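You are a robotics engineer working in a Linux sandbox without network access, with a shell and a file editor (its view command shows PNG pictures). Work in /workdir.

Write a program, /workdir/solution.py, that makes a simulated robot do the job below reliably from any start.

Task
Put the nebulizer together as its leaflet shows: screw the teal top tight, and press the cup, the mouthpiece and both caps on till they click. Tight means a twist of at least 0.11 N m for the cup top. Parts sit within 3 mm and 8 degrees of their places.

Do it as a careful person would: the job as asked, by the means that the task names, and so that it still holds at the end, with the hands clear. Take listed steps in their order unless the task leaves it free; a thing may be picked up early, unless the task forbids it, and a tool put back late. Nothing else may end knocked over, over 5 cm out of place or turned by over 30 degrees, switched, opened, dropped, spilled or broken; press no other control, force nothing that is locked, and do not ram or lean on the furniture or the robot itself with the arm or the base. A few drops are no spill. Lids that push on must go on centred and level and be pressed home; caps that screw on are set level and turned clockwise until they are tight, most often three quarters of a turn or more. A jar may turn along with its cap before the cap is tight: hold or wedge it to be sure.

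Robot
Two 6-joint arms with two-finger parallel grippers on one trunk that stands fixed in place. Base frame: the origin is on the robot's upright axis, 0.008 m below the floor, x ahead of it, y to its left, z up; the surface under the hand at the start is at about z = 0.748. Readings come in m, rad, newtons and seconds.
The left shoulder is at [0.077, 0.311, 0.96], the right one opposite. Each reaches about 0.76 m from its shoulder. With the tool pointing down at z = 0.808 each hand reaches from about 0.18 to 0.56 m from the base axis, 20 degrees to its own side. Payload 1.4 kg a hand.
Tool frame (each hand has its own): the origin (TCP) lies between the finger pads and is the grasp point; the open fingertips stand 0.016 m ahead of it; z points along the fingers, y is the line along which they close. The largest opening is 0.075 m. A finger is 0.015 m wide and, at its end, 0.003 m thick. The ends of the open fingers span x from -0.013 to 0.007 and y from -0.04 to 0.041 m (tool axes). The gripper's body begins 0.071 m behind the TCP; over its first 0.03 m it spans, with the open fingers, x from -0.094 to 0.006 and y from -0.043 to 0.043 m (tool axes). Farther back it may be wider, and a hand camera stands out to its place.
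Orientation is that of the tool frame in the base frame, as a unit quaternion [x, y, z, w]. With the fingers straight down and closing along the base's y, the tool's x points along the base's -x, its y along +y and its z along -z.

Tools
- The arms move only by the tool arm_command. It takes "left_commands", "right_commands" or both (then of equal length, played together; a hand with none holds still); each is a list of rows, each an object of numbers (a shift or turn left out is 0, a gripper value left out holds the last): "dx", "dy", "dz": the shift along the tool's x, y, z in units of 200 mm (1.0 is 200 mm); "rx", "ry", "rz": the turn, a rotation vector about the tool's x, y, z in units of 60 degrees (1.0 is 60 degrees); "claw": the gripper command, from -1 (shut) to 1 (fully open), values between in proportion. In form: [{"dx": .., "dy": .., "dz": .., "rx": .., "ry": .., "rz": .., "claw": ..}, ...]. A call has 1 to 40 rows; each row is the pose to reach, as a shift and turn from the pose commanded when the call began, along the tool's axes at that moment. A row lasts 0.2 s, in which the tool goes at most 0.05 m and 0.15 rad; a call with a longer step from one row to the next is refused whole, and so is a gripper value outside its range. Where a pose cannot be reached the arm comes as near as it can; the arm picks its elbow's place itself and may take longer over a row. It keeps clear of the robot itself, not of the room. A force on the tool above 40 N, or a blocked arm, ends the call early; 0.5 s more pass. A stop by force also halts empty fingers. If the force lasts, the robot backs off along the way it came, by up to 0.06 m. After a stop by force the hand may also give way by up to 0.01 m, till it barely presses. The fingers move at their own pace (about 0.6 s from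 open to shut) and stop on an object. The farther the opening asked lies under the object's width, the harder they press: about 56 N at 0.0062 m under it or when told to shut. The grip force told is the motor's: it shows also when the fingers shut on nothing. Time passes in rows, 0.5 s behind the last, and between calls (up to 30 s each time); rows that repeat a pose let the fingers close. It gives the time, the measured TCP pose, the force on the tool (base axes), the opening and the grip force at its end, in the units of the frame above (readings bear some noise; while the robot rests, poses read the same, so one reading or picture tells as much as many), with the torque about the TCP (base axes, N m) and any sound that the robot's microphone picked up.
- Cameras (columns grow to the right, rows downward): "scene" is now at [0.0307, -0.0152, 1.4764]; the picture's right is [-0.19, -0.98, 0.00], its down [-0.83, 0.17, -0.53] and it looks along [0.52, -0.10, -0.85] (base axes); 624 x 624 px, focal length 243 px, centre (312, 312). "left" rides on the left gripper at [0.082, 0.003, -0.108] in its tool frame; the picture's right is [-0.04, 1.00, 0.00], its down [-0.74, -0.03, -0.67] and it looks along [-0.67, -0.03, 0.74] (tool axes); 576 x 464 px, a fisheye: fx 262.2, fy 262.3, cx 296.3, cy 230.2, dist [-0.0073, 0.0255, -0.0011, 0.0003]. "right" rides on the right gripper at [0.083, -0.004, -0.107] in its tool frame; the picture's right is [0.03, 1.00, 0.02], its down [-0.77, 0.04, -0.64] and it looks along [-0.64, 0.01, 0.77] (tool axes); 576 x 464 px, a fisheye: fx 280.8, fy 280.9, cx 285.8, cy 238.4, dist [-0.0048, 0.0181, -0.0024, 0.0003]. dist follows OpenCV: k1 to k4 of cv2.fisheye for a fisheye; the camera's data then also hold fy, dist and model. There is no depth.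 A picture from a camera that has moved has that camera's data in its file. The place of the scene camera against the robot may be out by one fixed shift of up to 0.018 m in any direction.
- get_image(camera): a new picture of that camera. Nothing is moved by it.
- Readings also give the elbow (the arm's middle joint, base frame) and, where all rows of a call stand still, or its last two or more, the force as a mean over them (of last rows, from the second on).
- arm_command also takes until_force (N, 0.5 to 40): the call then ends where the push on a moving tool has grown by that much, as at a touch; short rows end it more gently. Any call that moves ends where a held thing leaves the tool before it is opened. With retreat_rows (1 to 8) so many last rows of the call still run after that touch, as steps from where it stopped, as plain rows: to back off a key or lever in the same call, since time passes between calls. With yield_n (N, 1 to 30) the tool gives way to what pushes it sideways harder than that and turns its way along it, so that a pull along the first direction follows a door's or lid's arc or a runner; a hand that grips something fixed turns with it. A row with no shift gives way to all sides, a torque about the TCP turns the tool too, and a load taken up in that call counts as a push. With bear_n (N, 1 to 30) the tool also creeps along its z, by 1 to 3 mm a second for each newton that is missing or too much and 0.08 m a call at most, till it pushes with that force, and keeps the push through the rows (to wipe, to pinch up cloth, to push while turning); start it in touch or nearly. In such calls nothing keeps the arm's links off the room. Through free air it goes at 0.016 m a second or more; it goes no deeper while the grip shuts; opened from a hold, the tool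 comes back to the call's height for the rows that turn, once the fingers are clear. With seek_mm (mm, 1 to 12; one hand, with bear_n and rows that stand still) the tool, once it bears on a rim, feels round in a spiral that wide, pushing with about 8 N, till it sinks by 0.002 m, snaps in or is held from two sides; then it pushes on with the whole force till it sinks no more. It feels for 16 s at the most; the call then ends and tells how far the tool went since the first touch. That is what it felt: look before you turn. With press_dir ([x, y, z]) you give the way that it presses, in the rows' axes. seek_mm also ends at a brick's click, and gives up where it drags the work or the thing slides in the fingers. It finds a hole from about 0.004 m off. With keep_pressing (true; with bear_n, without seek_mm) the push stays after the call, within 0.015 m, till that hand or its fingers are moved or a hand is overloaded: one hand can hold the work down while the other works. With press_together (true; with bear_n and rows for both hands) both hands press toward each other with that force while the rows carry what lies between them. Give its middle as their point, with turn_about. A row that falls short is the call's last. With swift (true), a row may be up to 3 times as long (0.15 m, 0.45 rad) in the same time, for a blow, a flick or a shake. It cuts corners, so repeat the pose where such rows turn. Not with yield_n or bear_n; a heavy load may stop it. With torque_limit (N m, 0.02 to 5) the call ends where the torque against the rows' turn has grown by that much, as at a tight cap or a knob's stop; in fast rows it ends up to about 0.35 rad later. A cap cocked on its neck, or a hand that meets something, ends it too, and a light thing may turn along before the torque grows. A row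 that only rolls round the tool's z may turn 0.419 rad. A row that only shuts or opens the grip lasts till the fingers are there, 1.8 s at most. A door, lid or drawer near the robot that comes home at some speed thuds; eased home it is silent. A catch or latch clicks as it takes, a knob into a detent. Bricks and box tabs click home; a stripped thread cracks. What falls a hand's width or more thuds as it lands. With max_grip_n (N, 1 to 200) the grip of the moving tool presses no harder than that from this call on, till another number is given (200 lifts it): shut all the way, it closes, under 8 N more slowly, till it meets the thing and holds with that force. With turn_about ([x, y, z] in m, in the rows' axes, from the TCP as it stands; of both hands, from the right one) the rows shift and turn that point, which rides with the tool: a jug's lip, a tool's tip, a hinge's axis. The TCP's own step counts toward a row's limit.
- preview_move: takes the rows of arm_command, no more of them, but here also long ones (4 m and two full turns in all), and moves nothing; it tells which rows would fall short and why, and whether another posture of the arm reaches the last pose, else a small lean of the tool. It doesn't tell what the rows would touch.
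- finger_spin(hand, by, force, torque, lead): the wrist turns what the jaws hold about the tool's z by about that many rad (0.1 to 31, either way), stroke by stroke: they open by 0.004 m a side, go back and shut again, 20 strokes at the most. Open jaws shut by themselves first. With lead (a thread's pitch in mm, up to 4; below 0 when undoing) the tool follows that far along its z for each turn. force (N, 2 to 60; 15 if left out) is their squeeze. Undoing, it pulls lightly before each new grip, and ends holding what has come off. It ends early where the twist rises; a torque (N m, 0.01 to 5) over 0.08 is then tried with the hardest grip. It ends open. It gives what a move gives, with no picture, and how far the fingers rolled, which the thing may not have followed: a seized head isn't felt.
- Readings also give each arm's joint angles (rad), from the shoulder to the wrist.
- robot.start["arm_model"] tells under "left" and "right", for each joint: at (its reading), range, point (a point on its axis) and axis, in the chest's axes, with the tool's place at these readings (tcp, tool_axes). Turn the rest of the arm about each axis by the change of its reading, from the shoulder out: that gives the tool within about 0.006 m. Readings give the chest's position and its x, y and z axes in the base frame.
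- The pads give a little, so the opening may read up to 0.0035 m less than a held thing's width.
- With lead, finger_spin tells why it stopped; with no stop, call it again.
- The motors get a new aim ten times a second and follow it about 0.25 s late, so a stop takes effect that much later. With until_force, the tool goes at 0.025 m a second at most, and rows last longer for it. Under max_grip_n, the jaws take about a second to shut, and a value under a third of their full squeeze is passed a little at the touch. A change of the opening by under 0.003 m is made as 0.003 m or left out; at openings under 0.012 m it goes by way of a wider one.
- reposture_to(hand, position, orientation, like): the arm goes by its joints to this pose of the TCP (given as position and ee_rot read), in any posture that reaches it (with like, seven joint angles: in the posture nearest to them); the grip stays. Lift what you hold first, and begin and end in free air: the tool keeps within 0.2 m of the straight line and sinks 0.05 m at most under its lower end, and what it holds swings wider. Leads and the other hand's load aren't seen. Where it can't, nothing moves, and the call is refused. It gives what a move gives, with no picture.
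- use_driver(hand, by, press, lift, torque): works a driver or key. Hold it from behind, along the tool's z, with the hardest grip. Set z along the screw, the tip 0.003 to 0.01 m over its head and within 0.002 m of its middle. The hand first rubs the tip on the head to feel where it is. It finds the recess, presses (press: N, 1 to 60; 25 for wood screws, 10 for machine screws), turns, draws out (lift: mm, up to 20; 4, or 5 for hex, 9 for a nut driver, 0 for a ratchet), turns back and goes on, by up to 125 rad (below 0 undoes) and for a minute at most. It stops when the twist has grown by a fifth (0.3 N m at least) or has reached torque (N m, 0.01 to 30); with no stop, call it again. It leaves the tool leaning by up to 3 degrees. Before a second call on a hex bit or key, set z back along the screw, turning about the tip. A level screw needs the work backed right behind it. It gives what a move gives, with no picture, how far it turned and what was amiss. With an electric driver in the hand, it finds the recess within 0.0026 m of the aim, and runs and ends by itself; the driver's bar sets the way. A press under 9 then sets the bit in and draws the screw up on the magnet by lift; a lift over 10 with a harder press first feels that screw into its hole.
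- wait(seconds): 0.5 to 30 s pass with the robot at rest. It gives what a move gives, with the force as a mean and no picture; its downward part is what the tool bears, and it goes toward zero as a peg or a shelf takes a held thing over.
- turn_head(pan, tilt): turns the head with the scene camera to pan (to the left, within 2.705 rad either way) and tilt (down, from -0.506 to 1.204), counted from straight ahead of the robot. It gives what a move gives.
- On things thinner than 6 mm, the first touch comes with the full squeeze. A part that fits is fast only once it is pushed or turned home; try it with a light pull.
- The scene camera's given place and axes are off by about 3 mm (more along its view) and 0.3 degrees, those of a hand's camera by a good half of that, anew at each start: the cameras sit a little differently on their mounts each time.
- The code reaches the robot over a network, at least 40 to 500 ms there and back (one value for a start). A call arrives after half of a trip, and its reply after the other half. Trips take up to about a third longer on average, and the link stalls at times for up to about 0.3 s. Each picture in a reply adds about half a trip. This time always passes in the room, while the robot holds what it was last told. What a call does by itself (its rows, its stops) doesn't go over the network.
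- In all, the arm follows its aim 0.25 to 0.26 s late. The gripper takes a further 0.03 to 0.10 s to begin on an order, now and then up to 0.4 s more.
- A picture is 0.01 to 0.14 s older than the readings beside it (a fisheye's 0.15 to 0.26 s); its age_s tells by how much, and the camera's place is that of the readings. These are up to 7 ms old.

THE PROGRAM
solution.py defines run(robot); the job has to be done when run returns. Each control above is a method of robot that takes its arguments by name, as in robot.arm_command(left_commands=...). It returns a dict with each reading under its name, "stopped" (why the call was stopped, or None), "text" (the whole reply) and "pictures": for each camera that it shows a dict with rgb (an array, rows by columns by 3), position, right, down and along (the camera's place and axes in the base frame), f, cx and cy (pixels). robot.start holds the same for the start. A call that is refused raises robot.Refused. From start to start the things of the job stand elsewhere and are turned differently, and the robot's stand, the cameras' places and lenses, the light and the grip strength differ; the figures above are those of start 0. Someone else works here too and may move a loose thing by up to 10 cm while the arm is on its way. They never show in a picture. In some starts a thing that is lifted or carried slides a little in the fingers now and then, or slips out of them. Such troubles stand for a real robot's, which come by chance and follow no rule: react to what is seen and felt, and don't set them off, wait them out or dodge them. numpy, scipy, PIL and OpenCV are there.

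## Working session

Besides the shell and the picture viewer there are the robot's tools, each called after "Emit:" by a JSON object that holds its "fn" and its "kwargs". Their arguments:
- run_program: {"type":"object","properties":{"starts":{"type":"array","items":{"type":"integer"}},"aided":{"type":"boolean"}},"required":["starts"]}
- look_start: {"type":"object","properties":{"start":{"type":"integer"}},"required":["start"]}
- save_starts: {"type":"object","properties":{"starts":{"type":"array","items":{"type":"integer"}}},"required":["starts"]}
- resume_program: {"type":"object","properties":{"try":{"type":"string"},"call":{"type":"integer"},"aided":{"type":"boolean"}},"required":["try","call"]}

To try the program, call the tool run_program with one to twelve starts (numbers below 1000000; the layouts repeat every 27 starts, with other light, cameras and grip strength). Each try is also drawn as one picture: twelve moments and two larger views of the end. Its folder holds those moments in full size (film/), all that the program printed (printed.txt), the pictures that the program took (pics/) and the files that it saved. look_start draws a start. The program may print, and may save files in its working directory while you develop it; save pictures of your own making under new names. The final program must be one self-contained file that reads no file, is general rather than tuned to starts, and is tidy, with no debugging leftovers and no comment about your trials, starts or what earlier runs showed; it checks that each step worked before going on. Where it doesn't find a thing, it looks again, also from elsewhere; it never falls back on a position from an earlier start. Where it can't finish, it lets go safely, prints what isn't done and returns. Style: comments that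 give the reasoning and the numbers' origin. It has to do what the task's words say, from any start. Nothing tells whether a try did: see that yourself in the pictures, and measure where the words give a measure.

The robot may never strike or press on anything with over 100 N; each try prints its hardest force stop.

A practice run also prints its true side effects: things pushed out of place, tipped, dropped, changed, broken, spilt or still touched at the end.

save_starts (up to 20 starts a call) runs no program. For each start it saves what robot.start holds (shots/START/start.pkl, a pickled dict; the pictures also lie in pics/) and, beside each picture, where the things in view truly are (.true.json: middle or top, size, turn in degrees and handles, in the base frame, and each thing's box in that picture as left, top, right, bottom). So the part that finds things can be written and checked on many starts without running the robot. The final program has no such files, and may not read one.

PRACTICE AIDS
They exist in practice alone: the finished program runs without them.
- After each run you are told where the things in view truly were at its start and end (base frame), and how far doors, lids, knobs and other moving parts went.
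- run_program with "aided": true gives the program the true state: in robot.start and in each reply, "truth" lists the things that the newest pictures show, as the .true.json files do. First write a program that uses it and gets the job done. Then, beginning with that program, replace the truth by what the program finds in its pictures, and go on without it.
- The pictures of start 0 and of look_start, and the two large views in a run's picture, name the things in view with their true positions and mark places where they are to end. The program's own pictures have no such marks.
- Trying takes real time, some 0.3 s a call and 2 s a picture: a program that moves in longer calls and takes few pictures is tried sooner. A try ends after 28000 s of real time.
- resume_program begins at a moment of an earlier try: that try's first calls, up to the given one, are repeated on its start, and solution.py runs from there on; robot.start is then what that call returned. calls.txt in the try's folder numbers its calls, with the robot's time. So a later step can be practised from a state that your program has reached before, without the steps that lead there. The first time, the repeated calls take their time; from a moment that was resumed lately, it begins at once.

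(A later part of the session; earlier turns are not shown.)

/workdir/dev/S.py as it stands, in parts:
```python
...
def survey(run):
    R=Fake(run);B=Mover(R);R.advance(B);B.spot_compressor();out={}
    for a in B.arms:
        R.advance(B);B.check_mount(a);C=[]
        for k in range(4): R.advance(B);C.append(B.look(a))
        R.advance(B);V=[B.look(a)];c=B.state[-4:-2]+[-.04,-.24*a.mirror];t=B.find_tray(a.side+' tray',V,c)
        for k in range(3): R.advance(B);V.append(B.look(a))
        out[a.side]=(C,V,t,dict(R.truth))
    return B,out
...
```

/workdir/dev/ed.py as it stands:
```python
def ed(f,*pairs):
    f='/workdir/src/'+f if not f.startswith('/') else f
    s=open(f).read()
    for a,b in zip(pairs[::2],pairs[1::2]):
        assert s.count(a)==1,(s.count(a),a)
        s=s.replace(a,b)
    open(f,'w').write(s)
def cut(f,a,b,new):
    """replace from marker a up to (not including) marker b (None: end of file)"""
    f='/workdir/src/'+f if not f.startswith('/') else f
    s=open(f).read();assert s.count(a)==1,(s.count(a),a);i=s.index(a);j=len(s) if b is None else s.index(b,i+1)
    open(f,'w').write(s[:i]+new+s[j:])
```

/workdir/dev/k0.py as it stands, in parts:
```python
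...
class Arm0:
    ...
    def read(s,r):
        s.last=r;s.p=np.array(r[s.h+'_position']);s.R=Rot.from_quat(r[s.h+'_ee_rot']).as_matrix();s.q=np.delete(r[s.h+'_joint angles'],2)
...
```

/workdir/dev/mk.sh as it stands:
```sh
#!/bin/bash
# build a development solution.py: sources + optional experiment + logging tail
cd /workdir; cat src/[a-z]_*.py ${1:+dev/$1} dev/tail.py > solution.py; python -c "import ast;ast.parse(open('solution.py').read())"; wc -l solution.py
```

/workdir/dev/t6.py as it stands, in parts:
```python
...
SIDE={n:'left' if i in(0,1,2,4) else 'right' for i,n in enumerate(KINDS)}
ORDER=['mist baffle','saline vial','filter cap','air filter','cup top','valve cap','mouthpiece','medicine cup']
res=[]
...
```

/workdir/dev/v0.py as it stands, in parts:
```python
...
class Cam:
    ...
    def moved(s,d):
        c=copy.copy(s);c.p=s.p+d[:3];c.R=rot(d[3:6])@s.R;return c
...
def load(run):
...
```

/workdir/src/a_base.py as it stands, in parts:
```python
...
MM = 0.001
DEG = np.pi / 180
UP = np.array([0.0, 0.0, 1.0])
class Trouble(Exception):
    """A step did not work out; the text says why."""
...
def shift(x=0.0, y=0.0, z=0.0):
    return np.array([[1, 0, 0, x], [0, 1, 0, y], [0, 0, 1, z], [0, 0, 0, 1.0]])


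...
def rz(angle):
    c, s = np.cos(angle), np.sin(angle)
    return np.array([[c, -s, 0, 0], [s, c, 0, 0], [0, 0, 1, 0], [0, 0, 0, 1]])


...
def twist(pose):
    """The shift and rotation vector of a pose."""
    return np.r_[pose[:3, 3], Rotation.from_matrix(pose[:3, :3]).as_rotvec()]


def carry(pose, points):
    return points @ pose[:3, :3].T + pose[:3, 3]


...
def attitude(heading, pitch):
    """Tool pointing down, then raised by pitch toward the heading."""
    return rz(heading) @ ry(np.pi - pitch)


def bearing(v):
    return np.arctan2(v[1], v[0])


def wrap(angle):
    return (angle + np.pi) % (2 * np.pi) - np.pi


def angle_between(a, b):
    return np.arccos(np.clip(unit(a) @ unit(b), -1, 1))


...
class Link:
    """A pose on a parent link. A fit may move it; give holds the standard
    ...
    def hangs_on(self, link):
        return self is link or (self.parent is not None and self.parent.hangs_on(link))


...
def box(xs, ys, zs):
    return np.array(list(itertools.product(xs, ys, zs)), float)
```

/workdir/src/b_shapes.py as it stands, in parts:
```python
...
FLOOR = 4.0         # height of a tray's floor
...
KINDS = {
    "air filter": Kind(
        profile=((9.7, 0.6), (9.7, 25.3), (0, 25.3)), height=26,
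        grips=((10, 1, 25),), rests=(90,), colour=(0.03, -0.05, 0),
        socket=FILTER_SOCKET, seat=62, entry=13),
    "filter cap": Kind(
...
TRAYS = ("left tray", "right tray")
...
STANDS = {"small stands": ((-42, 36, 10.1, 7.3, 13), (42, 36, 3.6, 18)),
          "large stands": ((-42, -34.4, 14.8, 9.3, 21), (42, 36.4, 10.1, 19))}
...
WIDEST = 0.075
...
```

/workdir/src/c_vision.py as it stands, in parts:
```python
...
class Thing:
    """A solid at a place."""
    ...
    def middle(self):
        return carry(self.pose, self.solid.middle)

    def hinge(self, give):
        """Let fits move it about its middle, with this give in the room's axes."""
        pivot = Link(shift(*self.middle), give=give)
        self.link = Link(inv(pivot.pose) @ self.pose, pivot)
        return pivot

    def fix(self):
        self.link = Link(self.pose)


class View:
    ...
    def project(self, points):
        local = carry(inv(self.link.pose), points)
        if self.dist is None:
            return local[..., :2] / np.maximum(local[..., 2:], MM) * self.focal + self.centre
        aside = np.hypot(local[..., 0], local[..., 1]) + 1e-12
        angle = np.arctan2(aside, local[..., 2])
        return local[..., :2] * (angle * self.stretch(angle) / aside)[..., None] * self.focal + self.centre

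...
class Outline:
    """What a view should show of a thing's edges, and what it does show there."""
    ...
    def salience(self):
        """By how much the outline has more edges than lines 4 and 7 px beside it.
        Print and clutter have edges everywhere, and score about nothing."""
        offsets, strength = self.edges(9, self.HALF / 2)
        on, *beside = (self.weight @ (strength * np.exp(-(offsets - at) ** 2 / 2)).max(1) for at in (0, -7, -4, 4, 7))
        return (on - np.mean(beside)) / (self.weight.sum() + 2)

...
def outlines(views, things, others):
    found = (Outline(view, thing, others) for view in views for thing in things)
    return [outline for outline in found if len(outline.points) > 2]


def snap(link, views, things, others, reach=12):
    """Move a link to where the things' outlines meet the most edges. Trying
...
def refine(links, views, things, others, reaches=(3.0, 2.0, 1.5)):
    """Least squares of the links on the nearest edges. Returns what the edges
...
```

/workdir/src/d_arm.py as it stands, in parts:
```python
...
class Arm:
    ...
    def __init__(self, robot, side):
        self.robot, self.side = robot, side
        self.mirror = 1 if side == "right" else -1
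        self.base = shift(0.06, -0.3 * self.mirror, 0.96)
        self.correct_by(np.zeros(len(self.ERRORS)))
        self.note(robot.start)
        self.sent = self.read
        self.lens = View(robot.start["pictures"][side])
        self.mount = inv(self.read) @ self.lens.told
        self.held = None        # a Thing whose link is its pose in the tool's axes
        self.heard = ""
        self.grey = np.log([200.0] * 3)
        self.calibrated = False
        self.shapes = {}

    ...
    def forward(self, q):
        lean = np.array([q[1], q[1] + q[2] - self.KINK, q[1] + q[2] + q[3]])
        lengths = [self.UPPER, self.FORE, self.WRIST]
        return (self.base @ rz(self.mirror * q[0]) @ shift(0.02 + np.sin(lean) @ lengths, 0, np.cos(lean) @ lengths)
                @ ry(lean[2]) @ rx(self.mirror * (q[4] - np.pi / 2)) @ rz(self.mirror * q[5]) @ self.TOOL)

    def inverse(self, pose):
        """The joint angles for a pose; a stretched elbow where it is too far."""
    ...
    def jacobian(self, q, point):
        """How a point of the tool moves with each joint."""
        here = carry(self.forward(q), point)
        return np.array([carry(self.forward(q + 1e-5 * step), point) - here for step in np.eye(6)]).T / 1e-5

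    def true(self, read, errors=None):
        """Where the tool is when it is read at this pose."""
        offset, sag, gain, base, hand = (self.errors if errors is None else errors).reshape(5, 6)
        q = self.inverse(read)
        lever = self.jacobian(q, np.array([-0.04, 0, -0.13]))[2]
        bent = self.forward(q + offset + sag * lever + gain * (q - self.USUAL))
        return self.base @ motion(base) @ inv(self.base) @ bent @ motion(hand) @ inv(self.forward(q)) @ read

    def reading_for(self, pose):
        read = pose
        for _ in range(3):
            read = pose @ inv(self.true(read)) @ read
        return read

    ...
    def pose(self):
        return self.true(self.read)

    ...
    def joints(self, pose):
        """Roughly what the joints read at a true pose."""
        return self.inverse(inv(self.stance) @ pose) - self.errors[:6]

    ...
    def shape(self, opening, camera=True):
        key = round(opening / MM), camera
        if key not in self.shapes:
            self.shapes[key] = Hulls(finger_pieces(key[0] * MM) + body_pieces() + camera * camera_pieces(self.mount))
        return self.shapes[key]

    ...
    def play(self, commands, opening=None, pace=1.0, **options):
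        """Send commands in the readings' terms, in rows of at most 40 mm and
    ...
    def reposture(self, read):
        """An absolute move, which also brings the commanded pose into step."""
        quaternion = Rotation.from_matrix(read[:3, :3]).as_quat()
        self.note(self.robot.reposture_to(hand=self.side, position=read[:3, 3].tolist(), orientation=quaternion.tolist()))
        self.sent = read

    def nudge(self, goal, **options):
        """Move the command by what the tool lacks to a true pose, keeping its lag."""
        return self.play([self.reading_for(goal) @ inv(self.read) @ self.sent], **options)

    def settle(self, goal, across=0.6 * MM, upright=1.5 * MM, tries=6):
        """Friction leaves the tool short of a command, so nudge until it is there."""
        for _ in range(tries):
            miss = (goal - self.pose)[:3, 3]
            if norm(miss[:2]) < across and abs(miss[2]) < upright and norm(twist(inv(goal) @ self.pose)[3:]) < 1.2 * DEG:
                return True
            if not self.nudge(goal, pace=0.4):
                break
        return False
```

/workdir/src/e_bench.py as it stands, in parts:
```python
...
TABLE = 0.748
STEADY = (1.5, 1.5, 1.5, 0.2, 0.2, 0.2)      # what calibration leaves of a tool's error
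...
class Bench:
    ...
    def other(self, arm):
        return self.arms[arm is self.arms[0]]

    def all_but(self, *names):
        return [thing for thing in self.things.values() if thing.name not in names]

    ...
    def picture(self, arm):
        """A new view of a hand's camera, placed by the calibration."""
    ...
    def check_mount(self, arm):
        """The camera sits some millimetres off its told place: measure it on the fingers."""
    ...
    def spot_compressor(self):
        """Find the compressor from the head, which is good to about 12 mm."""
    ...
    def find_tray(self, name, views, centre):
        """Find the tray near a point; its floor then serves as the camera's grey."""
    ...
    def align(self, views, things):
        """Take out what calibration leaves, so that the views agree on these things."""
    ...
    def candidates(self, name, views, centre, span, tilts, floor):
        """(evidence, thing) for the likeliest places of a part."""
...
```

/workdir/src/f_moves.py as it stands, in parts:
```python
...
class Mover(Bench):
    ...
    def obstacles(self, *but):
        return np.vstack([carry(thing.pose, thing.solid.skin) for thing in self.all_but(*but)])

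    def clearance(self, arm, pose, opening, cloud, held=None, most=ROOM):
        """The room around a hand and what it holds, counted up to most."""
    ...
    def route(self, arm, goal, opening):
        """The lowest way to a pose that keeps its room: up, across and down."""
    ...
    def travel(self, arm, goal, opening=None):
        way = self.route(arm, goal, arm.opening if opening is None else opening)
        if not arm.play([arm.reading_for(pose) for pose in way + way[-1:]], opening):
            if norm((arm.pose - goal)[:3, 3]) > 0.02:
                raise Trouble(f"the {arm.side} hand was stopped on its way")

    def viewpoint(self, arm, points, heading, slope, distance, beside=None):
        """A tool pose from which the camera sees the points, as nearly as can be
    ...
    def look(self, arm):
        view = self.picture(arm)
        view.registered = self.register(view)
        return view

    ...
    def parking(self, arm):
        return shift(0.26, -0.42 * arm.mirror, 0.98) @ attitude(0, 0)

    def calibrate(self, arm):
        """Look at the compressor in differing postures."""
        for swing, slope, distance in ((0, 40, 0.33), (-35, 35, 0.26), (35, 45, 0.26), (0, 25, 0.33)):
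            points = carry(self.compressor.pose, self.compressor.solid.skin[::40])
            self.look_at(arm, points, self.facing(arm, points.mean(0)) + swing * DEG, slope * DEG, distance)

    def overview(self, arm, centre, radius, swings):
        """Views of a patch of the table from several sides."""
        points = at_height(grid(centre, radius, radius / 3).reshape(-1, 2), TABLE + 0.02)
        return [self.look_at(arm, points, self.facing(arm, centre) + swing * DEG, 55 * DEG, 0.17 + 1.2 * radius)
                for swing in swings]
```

View /tmp/a.png

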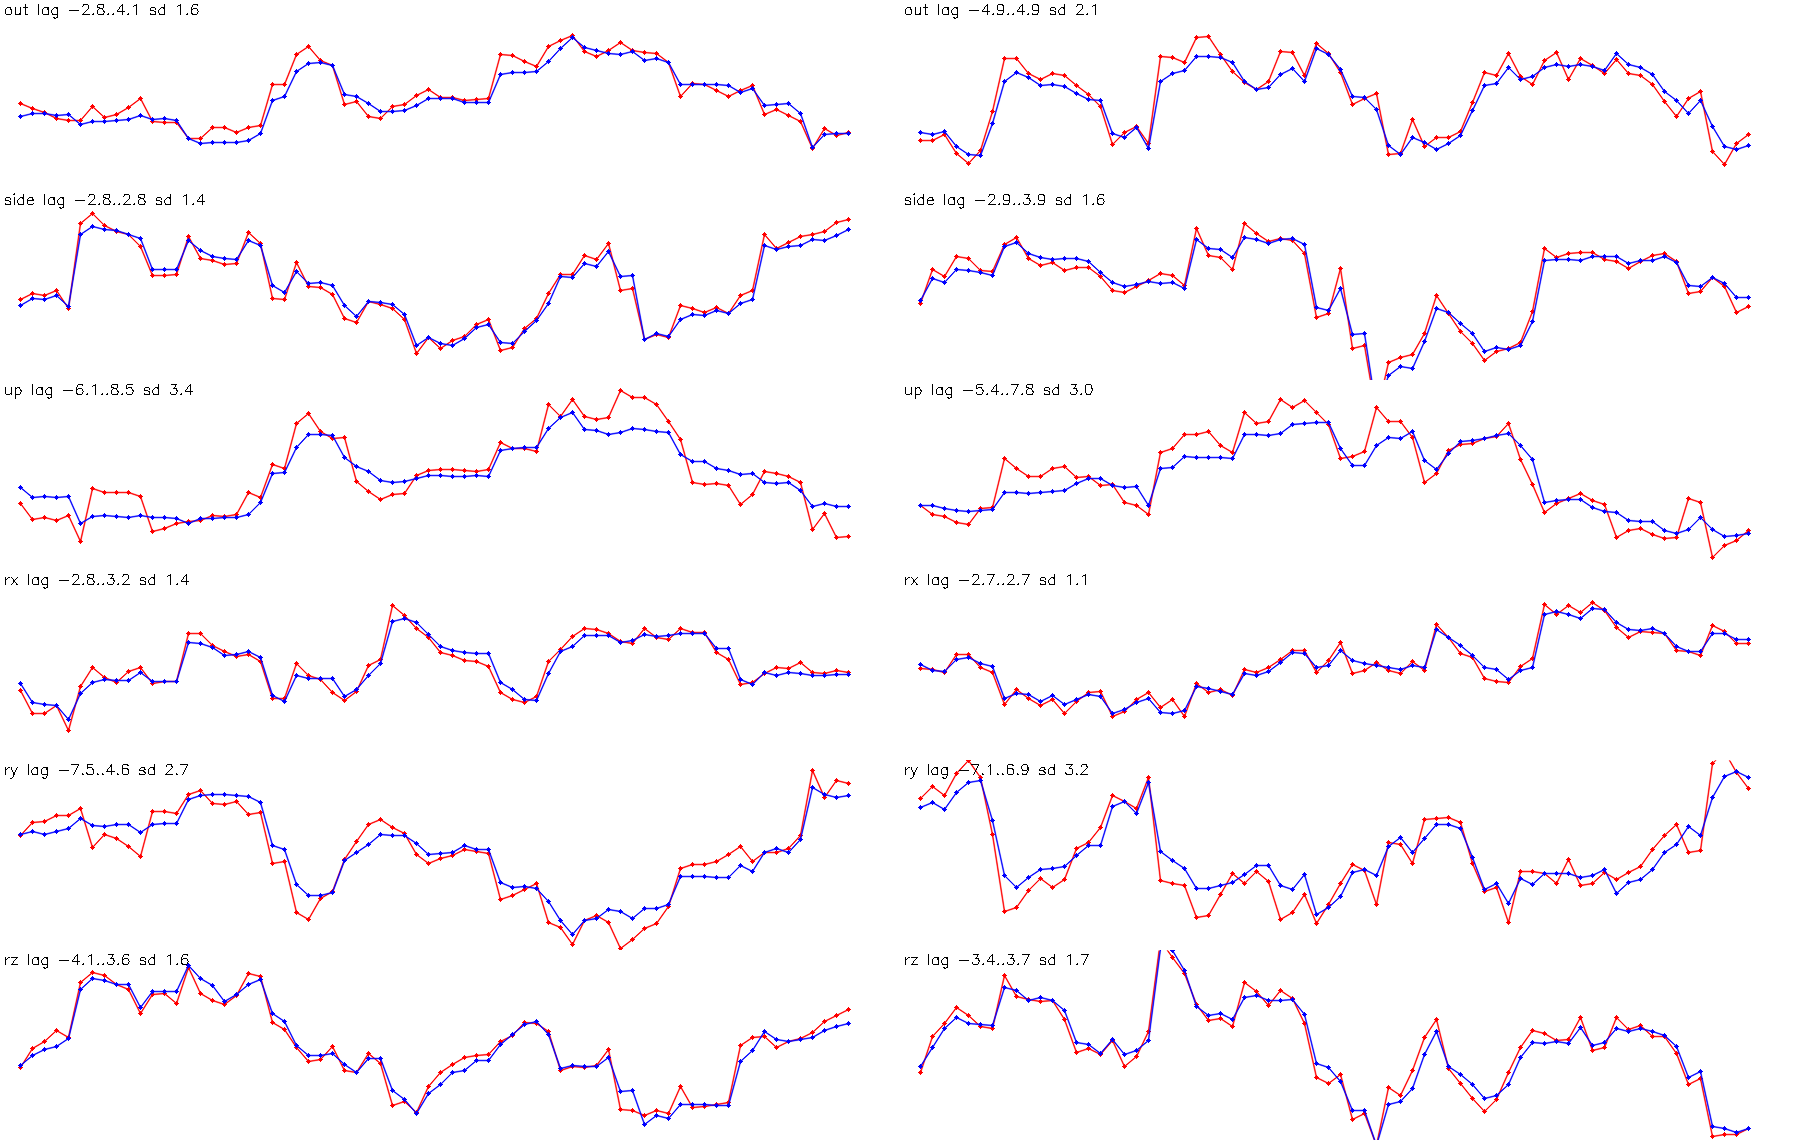

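```bash
cd /workdir && cat > src/g_survey.py <<'EOF'


# ------------------------------------------------------------ finding the parts

FOUND = 0.19        # evidence: parts score 0.21 to 0.6, bare places under 0.1
# Bold colours first: each part that is found helps to align the views for the pale ones.
BOLDEST_FIRST = sorted(KINDS, key=lambda name: -norm(KINDS[name].colour))


class Surveyor(Mover):
    """Finds the trays and the loose parts."""

    def loose_things(self):
        return [thing for thing in self.all_but("compressor", *STANDS) if thing.link.parent is None]

    def find_stands(self, tray, views):
        """Which ring and peg the tray has, and which way round it lies."""
        def score(thing):
            hidden = 1 - np.mean([Outline(view, thing, self.all_but()).share for view in views])
            lines = outlines(views, [thing], self.all_but())
            return sum(line.share * line.salience() for line in lines) / len(views) + 0.15 * hidden

        self.things = {name: thing for name, thing in self.things.items()
                       if name not in STANDS or norm((thing.pose - tray.pose)[:2, 3]) > 0.1}
        stands = max((Thing(name, self.solids[name], Link(tray.pose @ rz(turn))) for name in STANDS for turn in (0, np.pi)
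                      if name not in self.things), key=score)
        self.things[stands.name] = stands

    def find_part(self, name, views, centre, span):
        """Take the likeliest place of a part near the centre, if there is one."""
        found = [(evidence - 0.8 * max(0, norm(thing.middle[:2] - centre) - 0.6 * span), thing)
                 for tilts in ((0,), KINDS[name].rests)
                 for evidence, thing in self.candidates(name, views, centre, span, tilts, TABLE + FLOOR * MM)]
        evidence, thing = max(found, key=lambda pair: pair[0], default=(0, None))
        dbg('find', name, evidence, thing and thing.middle * 1e3)
        if evidence > FOUND:
            self.things[name] = thing
            self.align(views, [thing for thing in self.loose_things() if norm(thing.middle[:2] - centre) < span])

    def survey_side(self, arm):
        name = arm.side + " tray"
        centre = self.compressor.pose[:2, 3] + [-0.04, -0.24 * arm.mirror]
        views = self.overview(arm, centre, 0.12, (0,))
        tray = self.find_tray(name, views, centre)
        centre = tray.pose[:2, 3] if tray else centre
        views += self.overview(arm, centre, 0.08, (-40, 0, 40))
        if tray:
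            self.align(views, [tray])
        for part in BOLDEST_FIRST:
            if part not in self.things and (part in ("air filter", "filter cap", "saline vial", "mist baffle")) == (arm.side == "left"):
                self.find_part(part, views, centre, 0.2)
        if tray:
            self.find_stands(tray, views)

    def survey(self):
        for arm in self.arms:
            arm.reposture(self.parking(arm))
        self.robot.turn_head(pan=0.0, tilt=0.9)
        self.spot_compressor()
        for arm in self.arms:
            self.check_mount(arm)
            self.calibrate(arm)
            self.survey_side(arm)
            self.travel(arm, self.parking(arm))
EOF
cat > src/h_plans.py <<'EOF'


# ------------------------------------------------------------ choosing a grasp

SPREAD = 0.016      # the fingers pass a part this much wider than it is
RELEASE = 0.008     # and open this much wider to let go


@dataclass
class Plan:
    """One way to move a part."""
    arm: Arm
    grasp: np.ndarray   # the tool's pose in the part's axes
    width: float        # of the part where it is held
    target: np.ndarray  # the part's pose where it is put
    cost: float


def grasp_pose(height, pitch):
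    """The tool on a part's axis, which then runs through the middle of the
    pads and leaves them at the fingertips."""
    return shift(z=height) @ attitude(0, pitch) @ shift((1 + 4 * np.sin(pitch)) * MM, 0, -7 * MM)


class Planner(Surveyor):
    """Weighs all grasps of both hands by reach, room and hold."""

    def home(self, name):
        """Where a part belongs, in the compressor's axes."""
        return shift(*np.r_[KINDS[name].socket, KINDS[name].seat] * self.scale * MM)

    def holds(self, name):
        """(cost, grasp, width) for each height and pitch at which the pads get a fair hold."""
        for radius, low, high in np.array(KINDS[name].grips) * self.scale * MM:
            wall = np.outer(np.arange(low, high, 0.5 * MM), UP)
            for height, pitch in itertools.product(np.arange(low + 6 * MM, high + 6 * MM, 2.5 * MM), range(-119, 120, 7)):
                grasp = grasp_pose(height, pitch * DEG)
                x, _, z = carry(inv(grasp), wall).T / MM
                touching = 0.5 * np.sum((abs(z) < 15) & (x < 6) & (x > 0.75 * z - 17))
                if touching >= 4:
                    yield 12 / touching, grasp, 2 * radius

    def awkwardness(self, arm, pose, opening, cloud):
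        """A cost that grows as the joints near their ends and things near the hand."""
        ease = arm.ease(pose) if pose[2, 2] < 0 else 0
        if ease < 0.1:
            return np.inf
        gap = self.clearance(arm, pose, opening, cloud, most=8 * MM)
        if gap < 1 * MM:
            return np.inf
        return 0.25 / min(ease, 0.6) + 4 * MM / gap + 0.3 * abs(arm.joints(pose)[5])

    def plan(self, name, pose, target, upright):
        """The best way to take a part from a pose to a target, or None. A round
        part that ends upright may arrive turned any way."""
        solid, cloud = self.solids[name], self.obstacles(name)
        near = [cloud[norm(cloud - end[:3, 3], axis=1) < 0.22] for end in (pose, target)]
        spins = [rz(turn * DEG) for turn in range(0, 360, 15)]
        plans = []
        for (cost, grasp, width), arm in itertools.product(self.holds(name), self.arms):
            taking = np.array([self.awkwardness(arm, pose @ spin @ grasp, width + SPREAD, near[0]) for spin in spins])
            for k in np.flatnonzero(taking < np.inf):
                if arm.shape(width + 2 * MM).gap(carry(inv(spins[k] @ grasp), solid.skin), MM) < 0.4 * MM:
                    taking[k] = np.inf
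            if taking.min() == np.inf:
                continue
            putting = np.array([self.awkwardness(arm, target @ spin @ grasp, width + RELEASE, near[1]) for spin in spins])
            free = upright and not KINDS[name].spout
            first, last = (taking.argmin(), putting.argmin()) if free else [(taking + putting).argmin()] * 2
            plans.append(Plan(arm, spins[first] @ grasp, width, target @ spins[last - first], cost + taking[first] + putting[last]))
        return min((plan for plan in plans if plan.cost < np.inf), key=lambda plan: plan.cost, default=None)
EOF
cat > dev/t7.py <<'EOF'
exec(open('/workdir/dev/S.py').read())
def dbg(*a):pass
for run in sys.argv[1:]:
    B,out=pickle.load(open(f'/tmp/sv_{run}.pkl','rb'));B.__class__=Planner
    for s,(V,t,T) in out.items():
        for n in BOLDEST_FIRST:
            if (n in ("air filter", "filter cap", "saline vial", "mist baffle"))==(s=='left'): B.find_part(n,V,t.pose[:2,3],.2)
        B.find_stands(t,V)
    print(run,[(n,round(B.things[n].pose[1,3],2),round(bearing(B.things[n].pose[:2,0])/DEG)) for n in STANDS],[n for n in KINDS if n not in B.things])
    pickle.dump(B,open(f'/tmp/b_{run}.pkl','wb'))
EOF
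cat > dev/t8.py <<'EOF'
exec(open('/workdir/dev/S.py').read())
def desc(B,n,p,pose):
    if p is None: return 'NONE'
    c=B.obstacles(n);o=f'{p.arm.side[0]} c{p.cost:.1f} w{p.width*1e3:.0f} h{p.grasp[2,3]*1e3:.0f} a{np.arctan2(-p.grasp[2,0],-p.grasp[2,2])/DEG:.0f}'
    for T,e in((pose@p.grasp,SPREAD),(p.target@p.grasp,RELEASE)): o+=f' [hd{wrap(bearing(T[:2,1])-np.pi/2)/DEG:.0f} e{p.arm.ease(T):.2f} g{B.clearance(p.arm,T,p.width+e,c)*1e3:.0f}]'
    return o
if __name__=='__main__':
  for run in sys.argv[1:]:
    B=pickle.load(open(f'/tmp/b_{run}.pkl','rb'))
    for n in KINDS:
        t0=time.time();p=B.plan(n,B.things[n].pose,B.compressor.pose@B.home(n),True);print(f'{n:13s}{run[9:]:3s}',desc(B,n,p,B.things[n].pose),f'{time.time()-t0:.0f}s')
        B.things[n].link=Link(B.home(n),B.compressor.link)
EOF
A="009_start1 010_start27 010_start31 010_start32 010_start34 010_start36";B="010_start12 010_start21 010_start44 010_start8 010_start15"
export OMP_NUM_THREADS=1 OPENBLAS_NUM_THREADS=1
(python dev/t7.py $A & python dev/t7.py $B; wait); (python dev/t8.py $A >/tmp/o1 & python dev/t8.py $B >/tmp/o2; wait); sort /tmp/o1 /tmp/o2
```

```text
010_start12 [('small stands', np.float64(0.15), -98), ('large stands', np.float64(-0.3), -117)] []
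010_start21 [('small stands', np.float64(0.23), -95), ('large stands', np.float64(-0.22), -109)] []
010_start44 [('small stands', np.float64(0.24), -87), ('large stands', np.float64(-0.22), -100)] []
010_start8 [('small stands', np.float64(0.06), -100), ('large stands', np.float64(-0.38), -106)] []
010_start15 [('small stands', np.float64(0.3), -100), ('large stands', np.float64(-0.18), -86)] []
009_start1 [('small stands', np.float64(0.17), -107), ('large stands', np.float64(-0.25), -118)] []
010_start27 [('small stands', np.float64(0.22), -95), ('large stands', np.float64(-0.25), -89)] []
010_start31 [('small stands', np.float64(0.24), -85), ('large stands', np.float64(-0.19), -69)] []
010_start32 [('small stands', np.float64(0.22), -72), ('large stands', np.float64(-0.22), -78)] []
010_start34 [('small stands', np.float64(0.24), -98), ('large stands', np.float64(-0.23), -83)] []
010_start36 [('small stands', np.float64(0.25), -83), ('large stands', np.float64(-0.18), -84)] []
air filter   1   l c4.3 w19 h31 a49 [hd-16 e0.97 g15] [hd-37 e0.83 g4] 1s
air filter   12  l c4.0 w22 h34 a49 [hd-29 e0.87 g18] [hd-40 e1.03 g4] 2s
air filter   15  r c4.1 w21 h31 a49 [hd45 e0.52 g16] [hd37 e0.65 g3] 2s
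air filter   21  l c4.5 w19 h29 a49 [hd-60 e0.87 g6] [hd-2 e0.99 g3] 1s
air filter   27  l c4.3 w19 h31 a49 [hd-15 e0.75 g13] [hd-35 e1.18 g4] 1s
air filter   31  r c4.1 w19 h30 a56 [hd44 e0.89 g10] [hd47 e0.76 g4] 2s
air filter   32  r c4.1 w19 h31 a49 [hd46 e1.07 g15] [hd31 e1.01 g4] 2s
air filter   34  r c4.0 w20 h30 a56 [hd60 e0.87 g8] [hd38 e1.26 g4] 2s
air filter   36  r c4.2 w20 h31 a49 [hd61 e0.76 g11] [hd29 e0.78 g3] 2s
air filter   44  l c4.0 w21 h34 a49 [hd-16 e0.76 g16] [hd-24 e1.27 g4] 2s
air filter   8   r c4.0 w20 h31 a49 [hd31 e1.25 g15] [hd11 e1.28 g4] 2s
cup top      1   r c3.0 w20 h43 a28 [hd-29 e0.86 g18] [hd23 e0.85 g9] 1s
cup top      12  r c2.8 w23 h46 a28 [hd-3 e0.74 g18] [hd20 e0.89 g9] 2s
cup top      15  r c2.8 w22 h43 a56 [hd-15 e0.78 g18] [hd22 e1.08 g9] 1s
cup top      21  r c2.9 w20 h41 a49 [hd2 e0.60 g18] [hd28 e1.23 g9] 1s
cup top      27  r c3.0 w20 h42 a28 [hd-1 e0.82 g18] [hd25 e0.86 g9] 1s
cup top      31  r c2.9 w20 h41 a56 [hd-13 e0.84 g18] [hd32 e1.18 g8] 1s
cup top      32  r c2.9 w20 h41 a56 [hd-3 e0.80 g16] [hd16 e1.18 g8] 1s
cup top      34  r c2.9 w21 h43 a49 [hd1 e0.65 g18] [hd23 e1.24 g9] 2s
cup top      36  r c2.8 w21 h39 a56 [hd-30 e0.85 g18] [hd29 e1.28 g9] 1s
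cup top      44  r c2.8 w22 h45 a35 [hd-13 e0.72 g15] [hd21 e1.04 g9] 1s
cup top      8   r c2.9 w21 h44 a28 [hd-15 e0.78 g18] [hd11 e0.78 g9] 1s
filter cap   1   l c2.6 w32 h26 a49 [hd-16 e0.91 g11] [hd-37 e0.84 g8] 1s
filter cap   12  l c2.4 w37 h26 a49 [hd-14 e0.87 g13] [hd-40 e1.04 g8] 2s
filter cap   15  l c2.7 w35 h26 a49 [hd42 e0.90 g8] [hd-23 e1.13 g8] 2s
filter cap   21  l c2.6 w32 h26 a49 [hd-2 e0.89 g11] [hd-17 e1.09 g8] 1s
filter cap   27  l c2.7 w32 h26 a49 [hd17 e0.73 g8] [hd-35 e1.18 g8] 1s
filter cap   31  l c2.6 w33 h25 a56 [hd1 e0.63 g10] [hd-28 e1.20 g8] 2s
filter cap   32  l c2.6 w33 h27 a28 [hd-13 e0.70 g9] [hd-29 e0.64 g8] 2s
filter cap   34  l c2.6 w33 h26 a49 [hd1 e0.62 g10] [hd-22 e1.12 g8] 2s
filter cap   36  l c2.6 w34 h28 a21 [hd-0 e0.83 g8] [hd-16 e0.78 g8] 2s
filter cap   44  l c2.6 w36 h25 a56 [hd44 e0.71 g8] [hd-24 e1.12 g8] 2s
filter cap   8   r c2.5 w35 h26 a49 [hd43 e1.04 g8] [hd11 e1.29 g8] 2s
medicine cup 1   r c6.6 w38 h38 a84 [hd-35 e1.00 g1] [hd-22 e0.43 g3] 1s
medicine cup 12  r c8.3 w43 h31 a-63 [hd91 e0.32 g1] [hd-100 e0.13 g7] 1s
medicine cup 15  l c2.2 w41 h35 a49 [hd-43 e0.92 g12] [hd-23 e1.12 g8] 3s
medicine cup 21  r c3.8 w38 h33 a-42 [hd-32 e0.60 g6] [hd-77 e0.40 g8] 2s
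medicine cup 27  r c3.9 w38 h50 a-49 [hd-40 e0.57 g4] [hd-80 e0.48 g18] 2s
medicine cup 31  r c4.2 w39 h37 a-35 [hd13 e0.82 g9] [hd-88 e0.16 g8] 1s
medicine cup 32  l c2.3 w38 h29 a49 [hd-46 e0.65 g10] [hd-29 e1.00 g8] 3s
medicine cup 34  r c2.3 w39 h30 a42 [hd14 e0.63 g11] [hd23 e1.30 g8] 3s
medicine cup 36  r c3.4 w40 h36 a84 [hd27 e0.48 g4] [hd-1 e0.45 g6] 1s
medicine cup 44  l c2.3 w43 h39 a49 [hd-28 e1.13 g8] [hd-39 e1.19 g8] 5s
medicine cup 8   r c2.2 w41 h35 a35 [hd-0 e0.63 g13] [hd11 e1.20 g8] 3s
mist baffle  1   l c3.8 w11 h46 a49 [hd-15 e1.25 g17] [hd-22 e0.63 g3] 1s
mist baffle  12  l c3.5 w13 h52 a49 [hd-17 e1.16 g18] [hd-40 e0.69 g4] 1s
mist baffle  15  l c3.5 w12 h50 a49 [hd2 e0.72 g18] [hd-38 e1.05 g4] 1s
mist baffle  21  l c3.9 w11 h45 a49 [hd0 e1.14 g18] [hd-17 e0.90 g3] 1s
mist baffle  27  l c3.9 w11 h46 a49 [hd-15 e1.12 g18] [hd-20 e1.01 g3] 1s
mist baffle  31  l c3.7 w12 h47 a56 [hd-15 e0.85 g14] [hd-43 e1.17 g4] 1s
mist baffle  32  l c3.9 w12 h48 a49 [hd-15 e0.64 g18] [hd-29 e0.95 g3] 1s
mist baffle  34  l c3.6 w12 h48 a56 [hd-14 e0.61 g18] [hd-37 e1.31 g4] 1s
mist baffle  36  l c3.6 w12 h49 a49 [hd-14 e0.66 g18] [hd-31 e1.18 g4] 1s
mist baffle  44  l c3.5 w13 h51 a49 [hd0 e1.10 g18] [hd-39 e1.13 g4] 1s
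mist baffle  8   r c3.6 w12 h50 a49 [hd31 e0.91 g18] [hd-4 e1.15 g4] 1s
mouthpiece   1   r c3.4 w27 h39 a28 [hd-89 e0.42 g12] [hd8 e0.75 g10] 3s
mouthpiece   12  r c4.0 w30 h18 a-63 [hd11 e1.23 g5] [hd-85 e0.32 g5] 2s
mouthpiece   15  r c3.0 w29 h41 a49 [hd-56 e0.69 g11] [hd52 e0.75 g10] 2s
mouthpiece   21  r c3.4 w26 h39 a28 [hd-80 e0.42 g10] [hd13 e0.72 g9] 3s
mouthpiece   27  r c3.0 w26 h27 a28 [hd-72 e0.61 g7] [hd-5 e0.70 g7] 3s
mouthpiece   31  r c2.8 w27 h30 a42 [hd-54 e0.77 g10] [hd17 e0.70 g8] 2s
mouthpiece   32  NONE 2s
mouthpiece   34  r c4.0 w28 h13 a-63 [hd-1 e1.09 g9] [hd-82 e0.40 g4] 2s
mouthpiece   36  r c2.7 w28 h28 a35 [hd-69 e0.56 g11] [hd29 e0.60 g8] 2s
mouthpiece   44  r c3.0 w30 h41 a35 [hd-70 e0.59 g12] [hd21 e0.95 g8] 4s
mouthpiece   8   r c2.7 w29 h27 a28 [hd-91 e0.70 g10] [hd11 e0.74 g8] 3s
saline vial  1   l c3.1 w13 h34 a49 [hd-15 e1.26 g11] [hd-37 e1.18 g5] 1s
saline vial  12  l c3.0 w15 h39 a49 [hd-30 e1.25 g7] [hd-40 e1.28 g7] 2s
saline vial  15  l c3.0 w14 h35 a56 [hd15 e0.66 g11] [hd-23 e0.82 g6] 2s
saline vial  21  l c3.1 w13 h34 a49 [hd-0 e1.02 g17] [hd-32 e1.24 g5] 1s
saline vial  27  l c3.1 w13 h34 a49 [hd0 e1.03 g9] [hd-35 e1.17 g5] 1s
saline vial  31  l c3.0 w14 h34 a49 [hd-16 e0.84 g15] [hd-13 e1.11 g6] 2s
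saline vial  32  r c3.1 w13 h34 a49 [hd46 e0.59 g18] [hd31 e1.27 g5] 2s
saline vial  34  l c3.1 w14 h36 a7 [hd1 e0.66 g17] [hd-37 e0.46 g7] 2s
saline vial  36  l c3.0 w14 h36 a49 [hd-0 e0.66 g17] [hd-31 e0.91 g6] 3s
saline vial  44  l c2.9 w15 h36 a49 [hd0 e0.77 g11] [hd-24 e1.00 g6] 2s
saline vial  8   l c3.0 w14 h35 a56 [hd-15 e1.02 g12] [hd-34 e1.06 g6] 1s
valve cap    1   r c3.8 w28 h19 a49 [hd-18 e0.97 g6] [hd8 e1.30 g5] 1s
valve cap    12  r c3.4 w31 h21 a49 [hd1 e0.89 g8] [hd20 e1.27 g6] 1s
valve cap    15  r c3.5 w30 h17 a56 [hd15 e0.96 g6] [hd22 e0.97 g5] 1s
valve cap    21  r c3.7 w27 h19 a49 [hd46 e1.01 g6] [hd13 e1.28 g5] 1s
valve cap    27  r c4.0 w27 h19 a49 [hd60 e0.85 g5] [hd10 e1.25 g5] 1s
valve cap    31  r c4.0 w28 h19 a49 [hd2 e1.09 g4] [hd32 e0.89 g4] 1s
valve cap    32  r c3.7 w28 h16 a49 [hd15 e1.10 g4] [hd31 e1.21 g5] 1s
valve cap    34  r c3.6 w29 h16 a49 [hd16 e1.11 g4] [hd23 e1.30 g5] 1s
valve cap    36  r c4.0 w29 h21 a49 [hd13 e1.03 g5] [hd29 e0.98 g5] 1s
valve cap    44  r c3.5 w31 h21 a49 [hd16 e0.83 g8] [hd21 e1.30 g6] 1s
valve cap    8   r c4.0 w30 h21 a49 [hd44 e0.86 g6] [hd11 e1.27 g6] 1s
```

```bash
cd /workdir && cat > /tmp/p.py <<'EOF'
exec(open('/workdir/dev/ed.py').read())
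ed('h_plans.py','0.3 * abs(arm.joints(pose)[5])','0.3 * abs(arm.joints(pose)[5]) + 2 * (1 + pose[2, 2])')
ed('d_arm.py','''        for _ in range(3):
            read = pose @ inv(self.true(read)) @ read''','''        for _ in range(3):
            read = pose @ inv(self.trim @ self.true(read)) @ read''','return self.true(self.read)','return self.trim @ self.true(self.read)',
'''        self.heard = ""
''','''        self.trim = np.eye(4)   # what the last picture added to the calibration hereabouts
        self.heard = ""
''')
cut('d_arm.py','    def settle(self, goal',None,'''    def settle(self, goal, across=0.6 * MM, upright=1.5 * MM, tries=8):
        """Friction leaves the tool short of a command, so nudge until it, or
        the foot of what it holds, is there."""
        point = self.held.pose if self.held else np.eye(4)
        for left in range(tries, -1, -1):
            miss = ((goal - self.pose) @ point)[:3, 3]
            if norm(miss[:2]) < across and abs(miss[2]) < upright and norm(twist(inv(goal) @ self.pose)[3:]) < 1.2 * DEG:
                return True
            if not left or not self.nudge(goal, pace=0.2):
                return False

    def pushing(self, newtons, point):
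        """The command that adds a straight downward push at a point of the tool.
        A merely lower command would also push outward, as the wrist is soft."""
        q = self.inverse(self.sent)
        wound = q - newtons * self.jacobian(self.inverse(self.read), point)[2] / self.STIFFNESS
        return self.forward(wound) @ inv(self.forward(q)) @ self.sent

    def grip(self, newtons):
        self.play([self.sent] * 2, 0.0, max_grip_n=float(newtons))

    def open(self, opening):
        self.play([self.sent] * 2, opening)
''')
ed('f_moves.py','''        way = self.route(arm, goal, arm.opening''','''        if norm((goal - arm.pose)[:2, 3]) > 0.03:
            arm.trim = np.eye(4)
        way = self.route(arm, goal, arm.opening''')
EOF
python /tmp/p.py; cat > src/i_hands.py <<'EOF'


# ------------------------------------------------------- taking and fitting parts

GRIP = {"air filter": 15, "saline vial": 15, "mist baffle": 25}
MATES = {"air filter": None, "filter cap": "air filter", "saline vial": None, "medicine cup": None, "mist baffle": "medicine cup",
         "cup top": "medicine cup", "mouthpiece": "cup top", "valve cap": "mouthpiece"}


class Fitter(Planner):
    """Picks parts up and puts them in their places."""

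    def sight(self, arm, part):
        """Measure the hand against a part and its neighbours, from close by."""
        view = self.picture(arm)
        view.tool.give = 2 * view.tool.give
        near = [thing for thing in self.all_but(*TRAYS) if norm(thing.middle - part.middle) < 0.3]
        snap(view.tool, [view], near, self.all_but(), 16)
        refine([view.tool], [view], near, self.all_but())
        pivot = part.hinge((1.5, 1.5, 0.5, 1, 1, 3))
        snap(pivot, [view], [part], self.all_but())
        refine([pivot], [view], [part], self.all_but())
        part.fix()
        arm.trim = view.tool.pose @ inv(arm.true(arm.read))
        evidence = self.evidence(part, [view])
        dbg('sight', evidence, 'tool', view.tool.moved * 2 * STEADY, 'part', pivot.moved * (1.5, 1.5, 0.5, 1, 1, 3))
        draw([view], near, self.all_but(), part)
        return evidence

    def pick(self, plan, part):
        arm, opening = plan.arm, plan.width + SPREAD
        top = carry(part.pose, part.solid.skin)[:, 2].max()
        above = shift(z=top + 0.03 - (part.pose @ plan.grasp)[2, 3])
        self.travel(arm, above @ part.pose @ plan.grasp, opening)
        if self.sight(arm, part) < 0.12:
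            raise Trouble(f"the {part.name} is no longer there")
        for share in (0.6, 0.3, 0):
            arm.settle(shift(z=share * above[2, 3]) @ part.pose @ plan.grasp, 1.5 * MM, (1.5 + 10 * share) * MM)
        self.sight(arm, part)
        arm.settle(part.pose @ plan.grasp, 0.7 * MM, 1 * MM)
        arm.grip(GRIP.get(part.name, 200))
        dbg('grip', arm.opening * 1e3, plan.width * 1e3, LOG.log[-1][2][arm.side + '_gripper_force'])
        if abs(arm.opening + 1 * MM - plan.width) > 3.5 * MM:
            raise Trouble(f"the fingers missed the {part.name}")
        part.link = Link(inv(arm.pose) @ part.pose)
        arm.held = self.things.pop(part.name)
        arm.play([shift(z=0.04) @ arm.sent], pace=0.25)

    def in_hand(self, arm, tool, give):
        """The held part on a tool's link, free to have slid in the fingers."""
        pivot = Link(np.eye(4), tool, give)
        return pivot, Thing(arm.held.name, arm.held.solid, Link(arm.held.pose, pivot))

    def check_hold(self, arm):
        view = self.picture(arm)
        pivot, part = self.in_hand(arm, view.tool, (1.5, 1, 1.5, 1.5, 4, 1.5))
        snap(pivot, [view], [part], ())
        refine([pivot], [view], [part], ())
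        arm.held.link = Link(pivot.local @ arm.held.pose)
        dbg('hold', self.evidence(part, [view]), pivot.moved * (1.5, 1, 1.5, 1.5, 4, 1.5))
        draw([view], [part], (), part)

    def measure(self, arm):
        """Both hands' cameras on the held part and on what it goes onto."""
        views = [self.picture(arm), self.picture(self.other(arm))]
        pivot, part = self.in_hand(arm, views[0].tool, (1.5, 0.5, 1.5, 1, 3, 1))
        fixed = [thing for thing in self.all_but() if thing.link.hangs_on(self.compressor.link)]
        others = self.all_but() + [part]
        for view in views:
            view.tool.give = 1.5 * view.tool.give
            snap(view.tool, [view], fixed, others, 16)
            refine([view.tool], [view], fixed, others)
        views[1].blockers[1][0].link = views[0].tool
        snap(pivot, views, [part], others)
        links = [view.tool for view in views] + [pivot] + [thing.link for thing in fixed[1:]]
        refine(links, views, fixed + [part], others)
        arm.held.link = Link(pivot.local @ arm.held.pose)
        for view in views:
            view.arm.trim = view.tool.pose @ inv(view.arm.true(view.read))
        dbg('measure', [round(float(self.evidence(t, [v])), 2) for t in (part, self.compressor) for v in views], *[v.tool.moved[:3] * 1.5 * 1.5 for v in views], pivot.moved * (1.5, 0.5, 1.5, 1, 3, 1))
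        draw(views, [part] + fixed, others, part)

    def seat(self, plan, name):
        """The part's pose when it is home, on what takes it as last measured."""
        target = plan.target.copy()
        target[:3, 3] = (self.compressor.pose @ self.home(name))[:3, 3]
        if MATES[name]:
            mate = self.things[MATES[name]]
            target[:2, 3] = carry(mate.pose, UP * mate.solid.high[2])[:2]
        return target

    def place(self, plan):
        arm, name = plan.arm, plan.arm.held.name
        kind, watcher = KINDS[name], self.other(plan.arm)
        entry = kind.entry * self.scale * MM

        def tool_at(height):
            return shift(z=height) @ self.seat(plan, name) @ inv(arm.held.pose)

        def report(tag):
            at = inv(self.seat(plan, name)) @ arm.pose @ arm.held.pose
            dbg(tag, at[:3, 3] * 1e3, 'tilt', angle_between(at[:3, 2], UP) / DEG, 'lag', (arm.sent - arm.read)[:3, 3] * 1e3, 'F', arm.force, tru(name, self))

        points = carry(shift(z=entry) @ plan.target, box((-0.025, 0.025), (-0.025, 0.025), (-0.03, 0.04)))
        heading = bearing((plan.target - tool_at(0) @ arm.mount)[:2, 3]) - arm.mirror * 80 * DEG
        self.travel(watcher, self.viewpoint(watcher, points, heading, 20 * DEG, 0.22, tool_at(entry)), WIDEST)
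        self.look(watcher)
        self.travel(arm, tool_at(entry + 0.022))
        for height, across in ((0.012, 1.5), (0.004, 0.5)):
            self.measure(arm)
            report('m')
            arm.settle(tool_at(entry + height), across * MM, 2 * MM)
        self.measure(arm)
        report('m')
        arm.settle(tool_at(entry + 2 * MM), 0.3 * MM, 1.5 * MM)
        report('s')
        for height in np.arange(entry - 1 * MM, 1 * MM, -2.5 * MM):
            arm.nudge(tool_at(height), pace=0.1)
            report('d%.0f' % (height * 1e3))
        self.measure(arm)
        report('m')
        if kind.clicks:
            rest, arm.heard = arm.sent, ""
            for newtons in (5, 10, 15, 20, 25, 30):
                arm.play([arm.pushing(5, arm.held.pose[:3, 3])] * 2, pace=0.25)
                self.picture(arm)
                report('p%d' % newtons)
                if "click" in arm.heard:
                    break
            arm.play([rest], pace=0.5)
            self.measure(arm)
            report('m')
        part, arm.held = arm.held, None
        arm.open(plan.width + RELEASE)
        arm.play([shift(z=0.05) @ arm.sent], pace=0.25)
        part.link = Link(inv(self.compressor.pose) @ self.seat(plan, name), self.compressor.link, (0.5, 0.5, 2, 1, 1, 3))
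        self.things[name] = part
        self.picture(arm)
        dbg('placed', tru(name, self))
EOF
cat >> dev/tail.py <<'EOF'
def tru(name,B):
    t=LOG.truth.get(name);c=LOG.truth.get('nebulizer compressor')
    if not t: return ''
    p=carry(inv(shift(*c['centre'][:2],c['foot_top_z'][0])@rz(c['yaw']*DEG)),np.array(t['centre']))*1e3/B.scale
    return 'TRUE %.1f %.1f foot %.1f tilt %.0f yaw %.0f'%(*(p[:2]-KINDS[name].socket),p[2]-KINDS[name].height/2,t['tilt'],wrap((t['yaw']-c['yaw'])*DEG)/DEG)
def draw(views,things,others,on,n=380):
    for v in views:
        c=v.project(on.middle[None])[0];half=(on.solid.radius+.022)/norm(on.middle-v.link.pose[:3,3])*v.focal[0];k=-n/2/half
        M=np.array([[k,0,n/2-k*c[0]],[0,k,n/2-k*c[1]]]);im=cv2.warpAffine(v.rgb,M,(n,n),flags=cv2.INTER_CUBIC)
        for l in outlines([v],things,others):
            for x,y in l.pixels@M[:,:2].T+M[:,2]:
                if 0<x<n-1 and 0<y<n-1: im[int(y):int(y)+2,int(x):int(x)+2]=(255,0,0) if l.thing is on else (255,255,0)
        draw.k=getattr(draw,'k',0)+1;cv2.putText(im,f'{draw.k} [{len(LOG.log)-1}]',(3,14),0,.5,(0,255,0),1);cv2.imwrite('d%03d.jpg'%draw.k,im[...,::-1])
EOF
cat > dev/e7.py <<'EOF'
def run(robot):
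    B=Fitter(robot);B.survey()
    for n in list(KINDS)[:6]:
        p=B.plan(n,B.things[n].pose,B.compressor.pose@B.home(n),True);dbg('==',n,p.arm.side,np.arctan2(-p.grasp[2,0],-p.grasp[2,2])/DEG)
        o=B.other(p.arm);B.travel(o,B.parking(o))
        B.pick(p,B.things[n]);B.check_hold(p.arm);B.place(p)
EOF
dev/mk.sh e7.py
```

```text
1523 solution.py
```

Emit:
{"fn": "run_program", "kwargs": {"starts": [15,34], "aided": true}}

```text
start 15: the program ran to its end; ended at 111 s after 49 calls; force stops 0; side effects: neb filter is still touched; picture: runs/012_start15/film.png
truly, at the start (base frame, m): nebulizer compressor middle [0.548, 0.054, 0.785], turned -68.0 degrees; air filter middle [0.451, 0.233, 0.761], turned 168.0 degrees; saline vial middle [0.508, 0.346, 0.774], turned -2.0 degrees; mist baffle middle [0.499, 0.25, 0.772], turned -55.0 degrees; filter cap middle [0.534, 0.286, 0.764], turned 103.0 degrees; medicine cup middle [0.503, -0.143, 0.778], turned -139.0 degrees; cup top middle [0.531, -0.331, 0.765], turned -40.0 degrees; mouthpiece middle [0.581, -0.201, 0.773], turned -176.0 degrees; valve cap middle [0.558, -0.138, 0.756], turned 130.0 degrees; nebulizer filter tray middle [0.478, 0.289, 0.753], turned -100.0 degrees; nebulizer cup tray middle [0.541, -0.184, 0.755], turned -86.0 degrees
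truly, at the end (base frame, m): nebulizer compressor middle [0.548, 0.054, 0.785], turned -68.0 degrees; air filter middle [0.451, 0.233, 0.761], turned 168.0 degrees; saline vial middle [0.508, 0.346, 0.774], turned -2.0 degrees; mist baffle middle [0.499, 0.25, 0.772], turned -55.0 degrees; filter cap middle [0.534, 0.286, 0.764], turned 103.0 degrees; medicine cup middle [0.503, -0.143, 0.778], turned -139.0 degrees; cup top middle [0.531, -0.331, 0.765], turned -40.0 degrees; mouthpiece middle [0.581, -0.201, 0.773], turned -176.0 degrees; valve cap middle [0.558, -0.138, 0.756], turned 130.0 degrees; nebulizer filter tray middle [0.478, 0.289, 0.753], turned -100.0 degrees; nebulizer leaflet middle [0.804, 0.056, 0.877], turned -90.0 degrees; grey wash basket middle [0.734, 0.516, 0.797], turned -95.0 degrees; red pajama top middle [0.743, 0.525, 0.768], its own corners (two of the hem, then the upper outer ends) [[0.695, 0.497, 0.749], [0.747, 0.532, 0.747], [0.782, 0.467, 0.747], [0.688, 0.635, 0.747]], the middle of its top edge [0.785, 0.565, 0.748], 22% lying open; nebulizer cup tray middle [0.541, -0.184, 0.755], turned -86.0 degrees

start 34: the program ran to its end; ended at 492 s after 402 calls; force stops 0; side effects: none; picture: runs/012_start34/film.png
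truly, at the start (base frame, m): nebulizer compressor middle [0.503, -0.004, 0.789], turned -82.0 degrees; air filter middle [0.427, 0.236, 0.766], turned -142.0 degrees; saline vial middle [0.514, 0.27, 0.778], turned 85.0 degrees; mist baffle middle [0.491, 0.202, 0.776], turned -53.0 degrees; filter cap middle [0.477, 0.282, 0.769], turned 114.0 degrees; medicine cup middle [0.456, -0.196, 0.781], turned 88.0 degrees; cup top middle [0.48, -0.256, 0.774], turned 83.0 degrees; mouthpiece middle [0.55, -0.239, 0.767], turned -92.0 degrees; valve cap middle [0.563, -0.157, 0.761], turned 131.0 degrees; nebulizer filter tray middle [0.473, 0.234, 0.759], turned -97.0 degrees; nebulizer cup tray middle [0.517, -0.228, 0.76], turned -84.0 degrees
truly, at the end (base frame, m): nebulizer compressor middle [0.451, 0.006, 0.789], turned -90.0 degrees; saline vial middle [0.497, 0.216, 0.761], turned -129.0 degrees; mist baffle middle [0.262, -0.035, 0.763], turned 71.0 degrees; filter cap middle [0.477, 0.061, 0.825], turned 100.0 degrees; medicine cup middle [0.459, -0.041, 0.841], turned 104.0 degrees; cup top middle [0.459, -0.041, 0.884], turned 119.0 degrees; mouthpiece middle [0.55, -0.239, 0.767], turned -91.0 degrees; valve cap middle [0.563, -0.157, 0.761], turned 130.0 degrees; nebulizer cup tray middle [0.517, -0.228, 0.76], turned -84.0 degrees; nebulizer filter tray middle [0.471, 0.234, 0.759], turned -96.0 degrees; nebulizer leaflet middle [0.739, 0.057, 0.882], turned -77.0 degrees
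```

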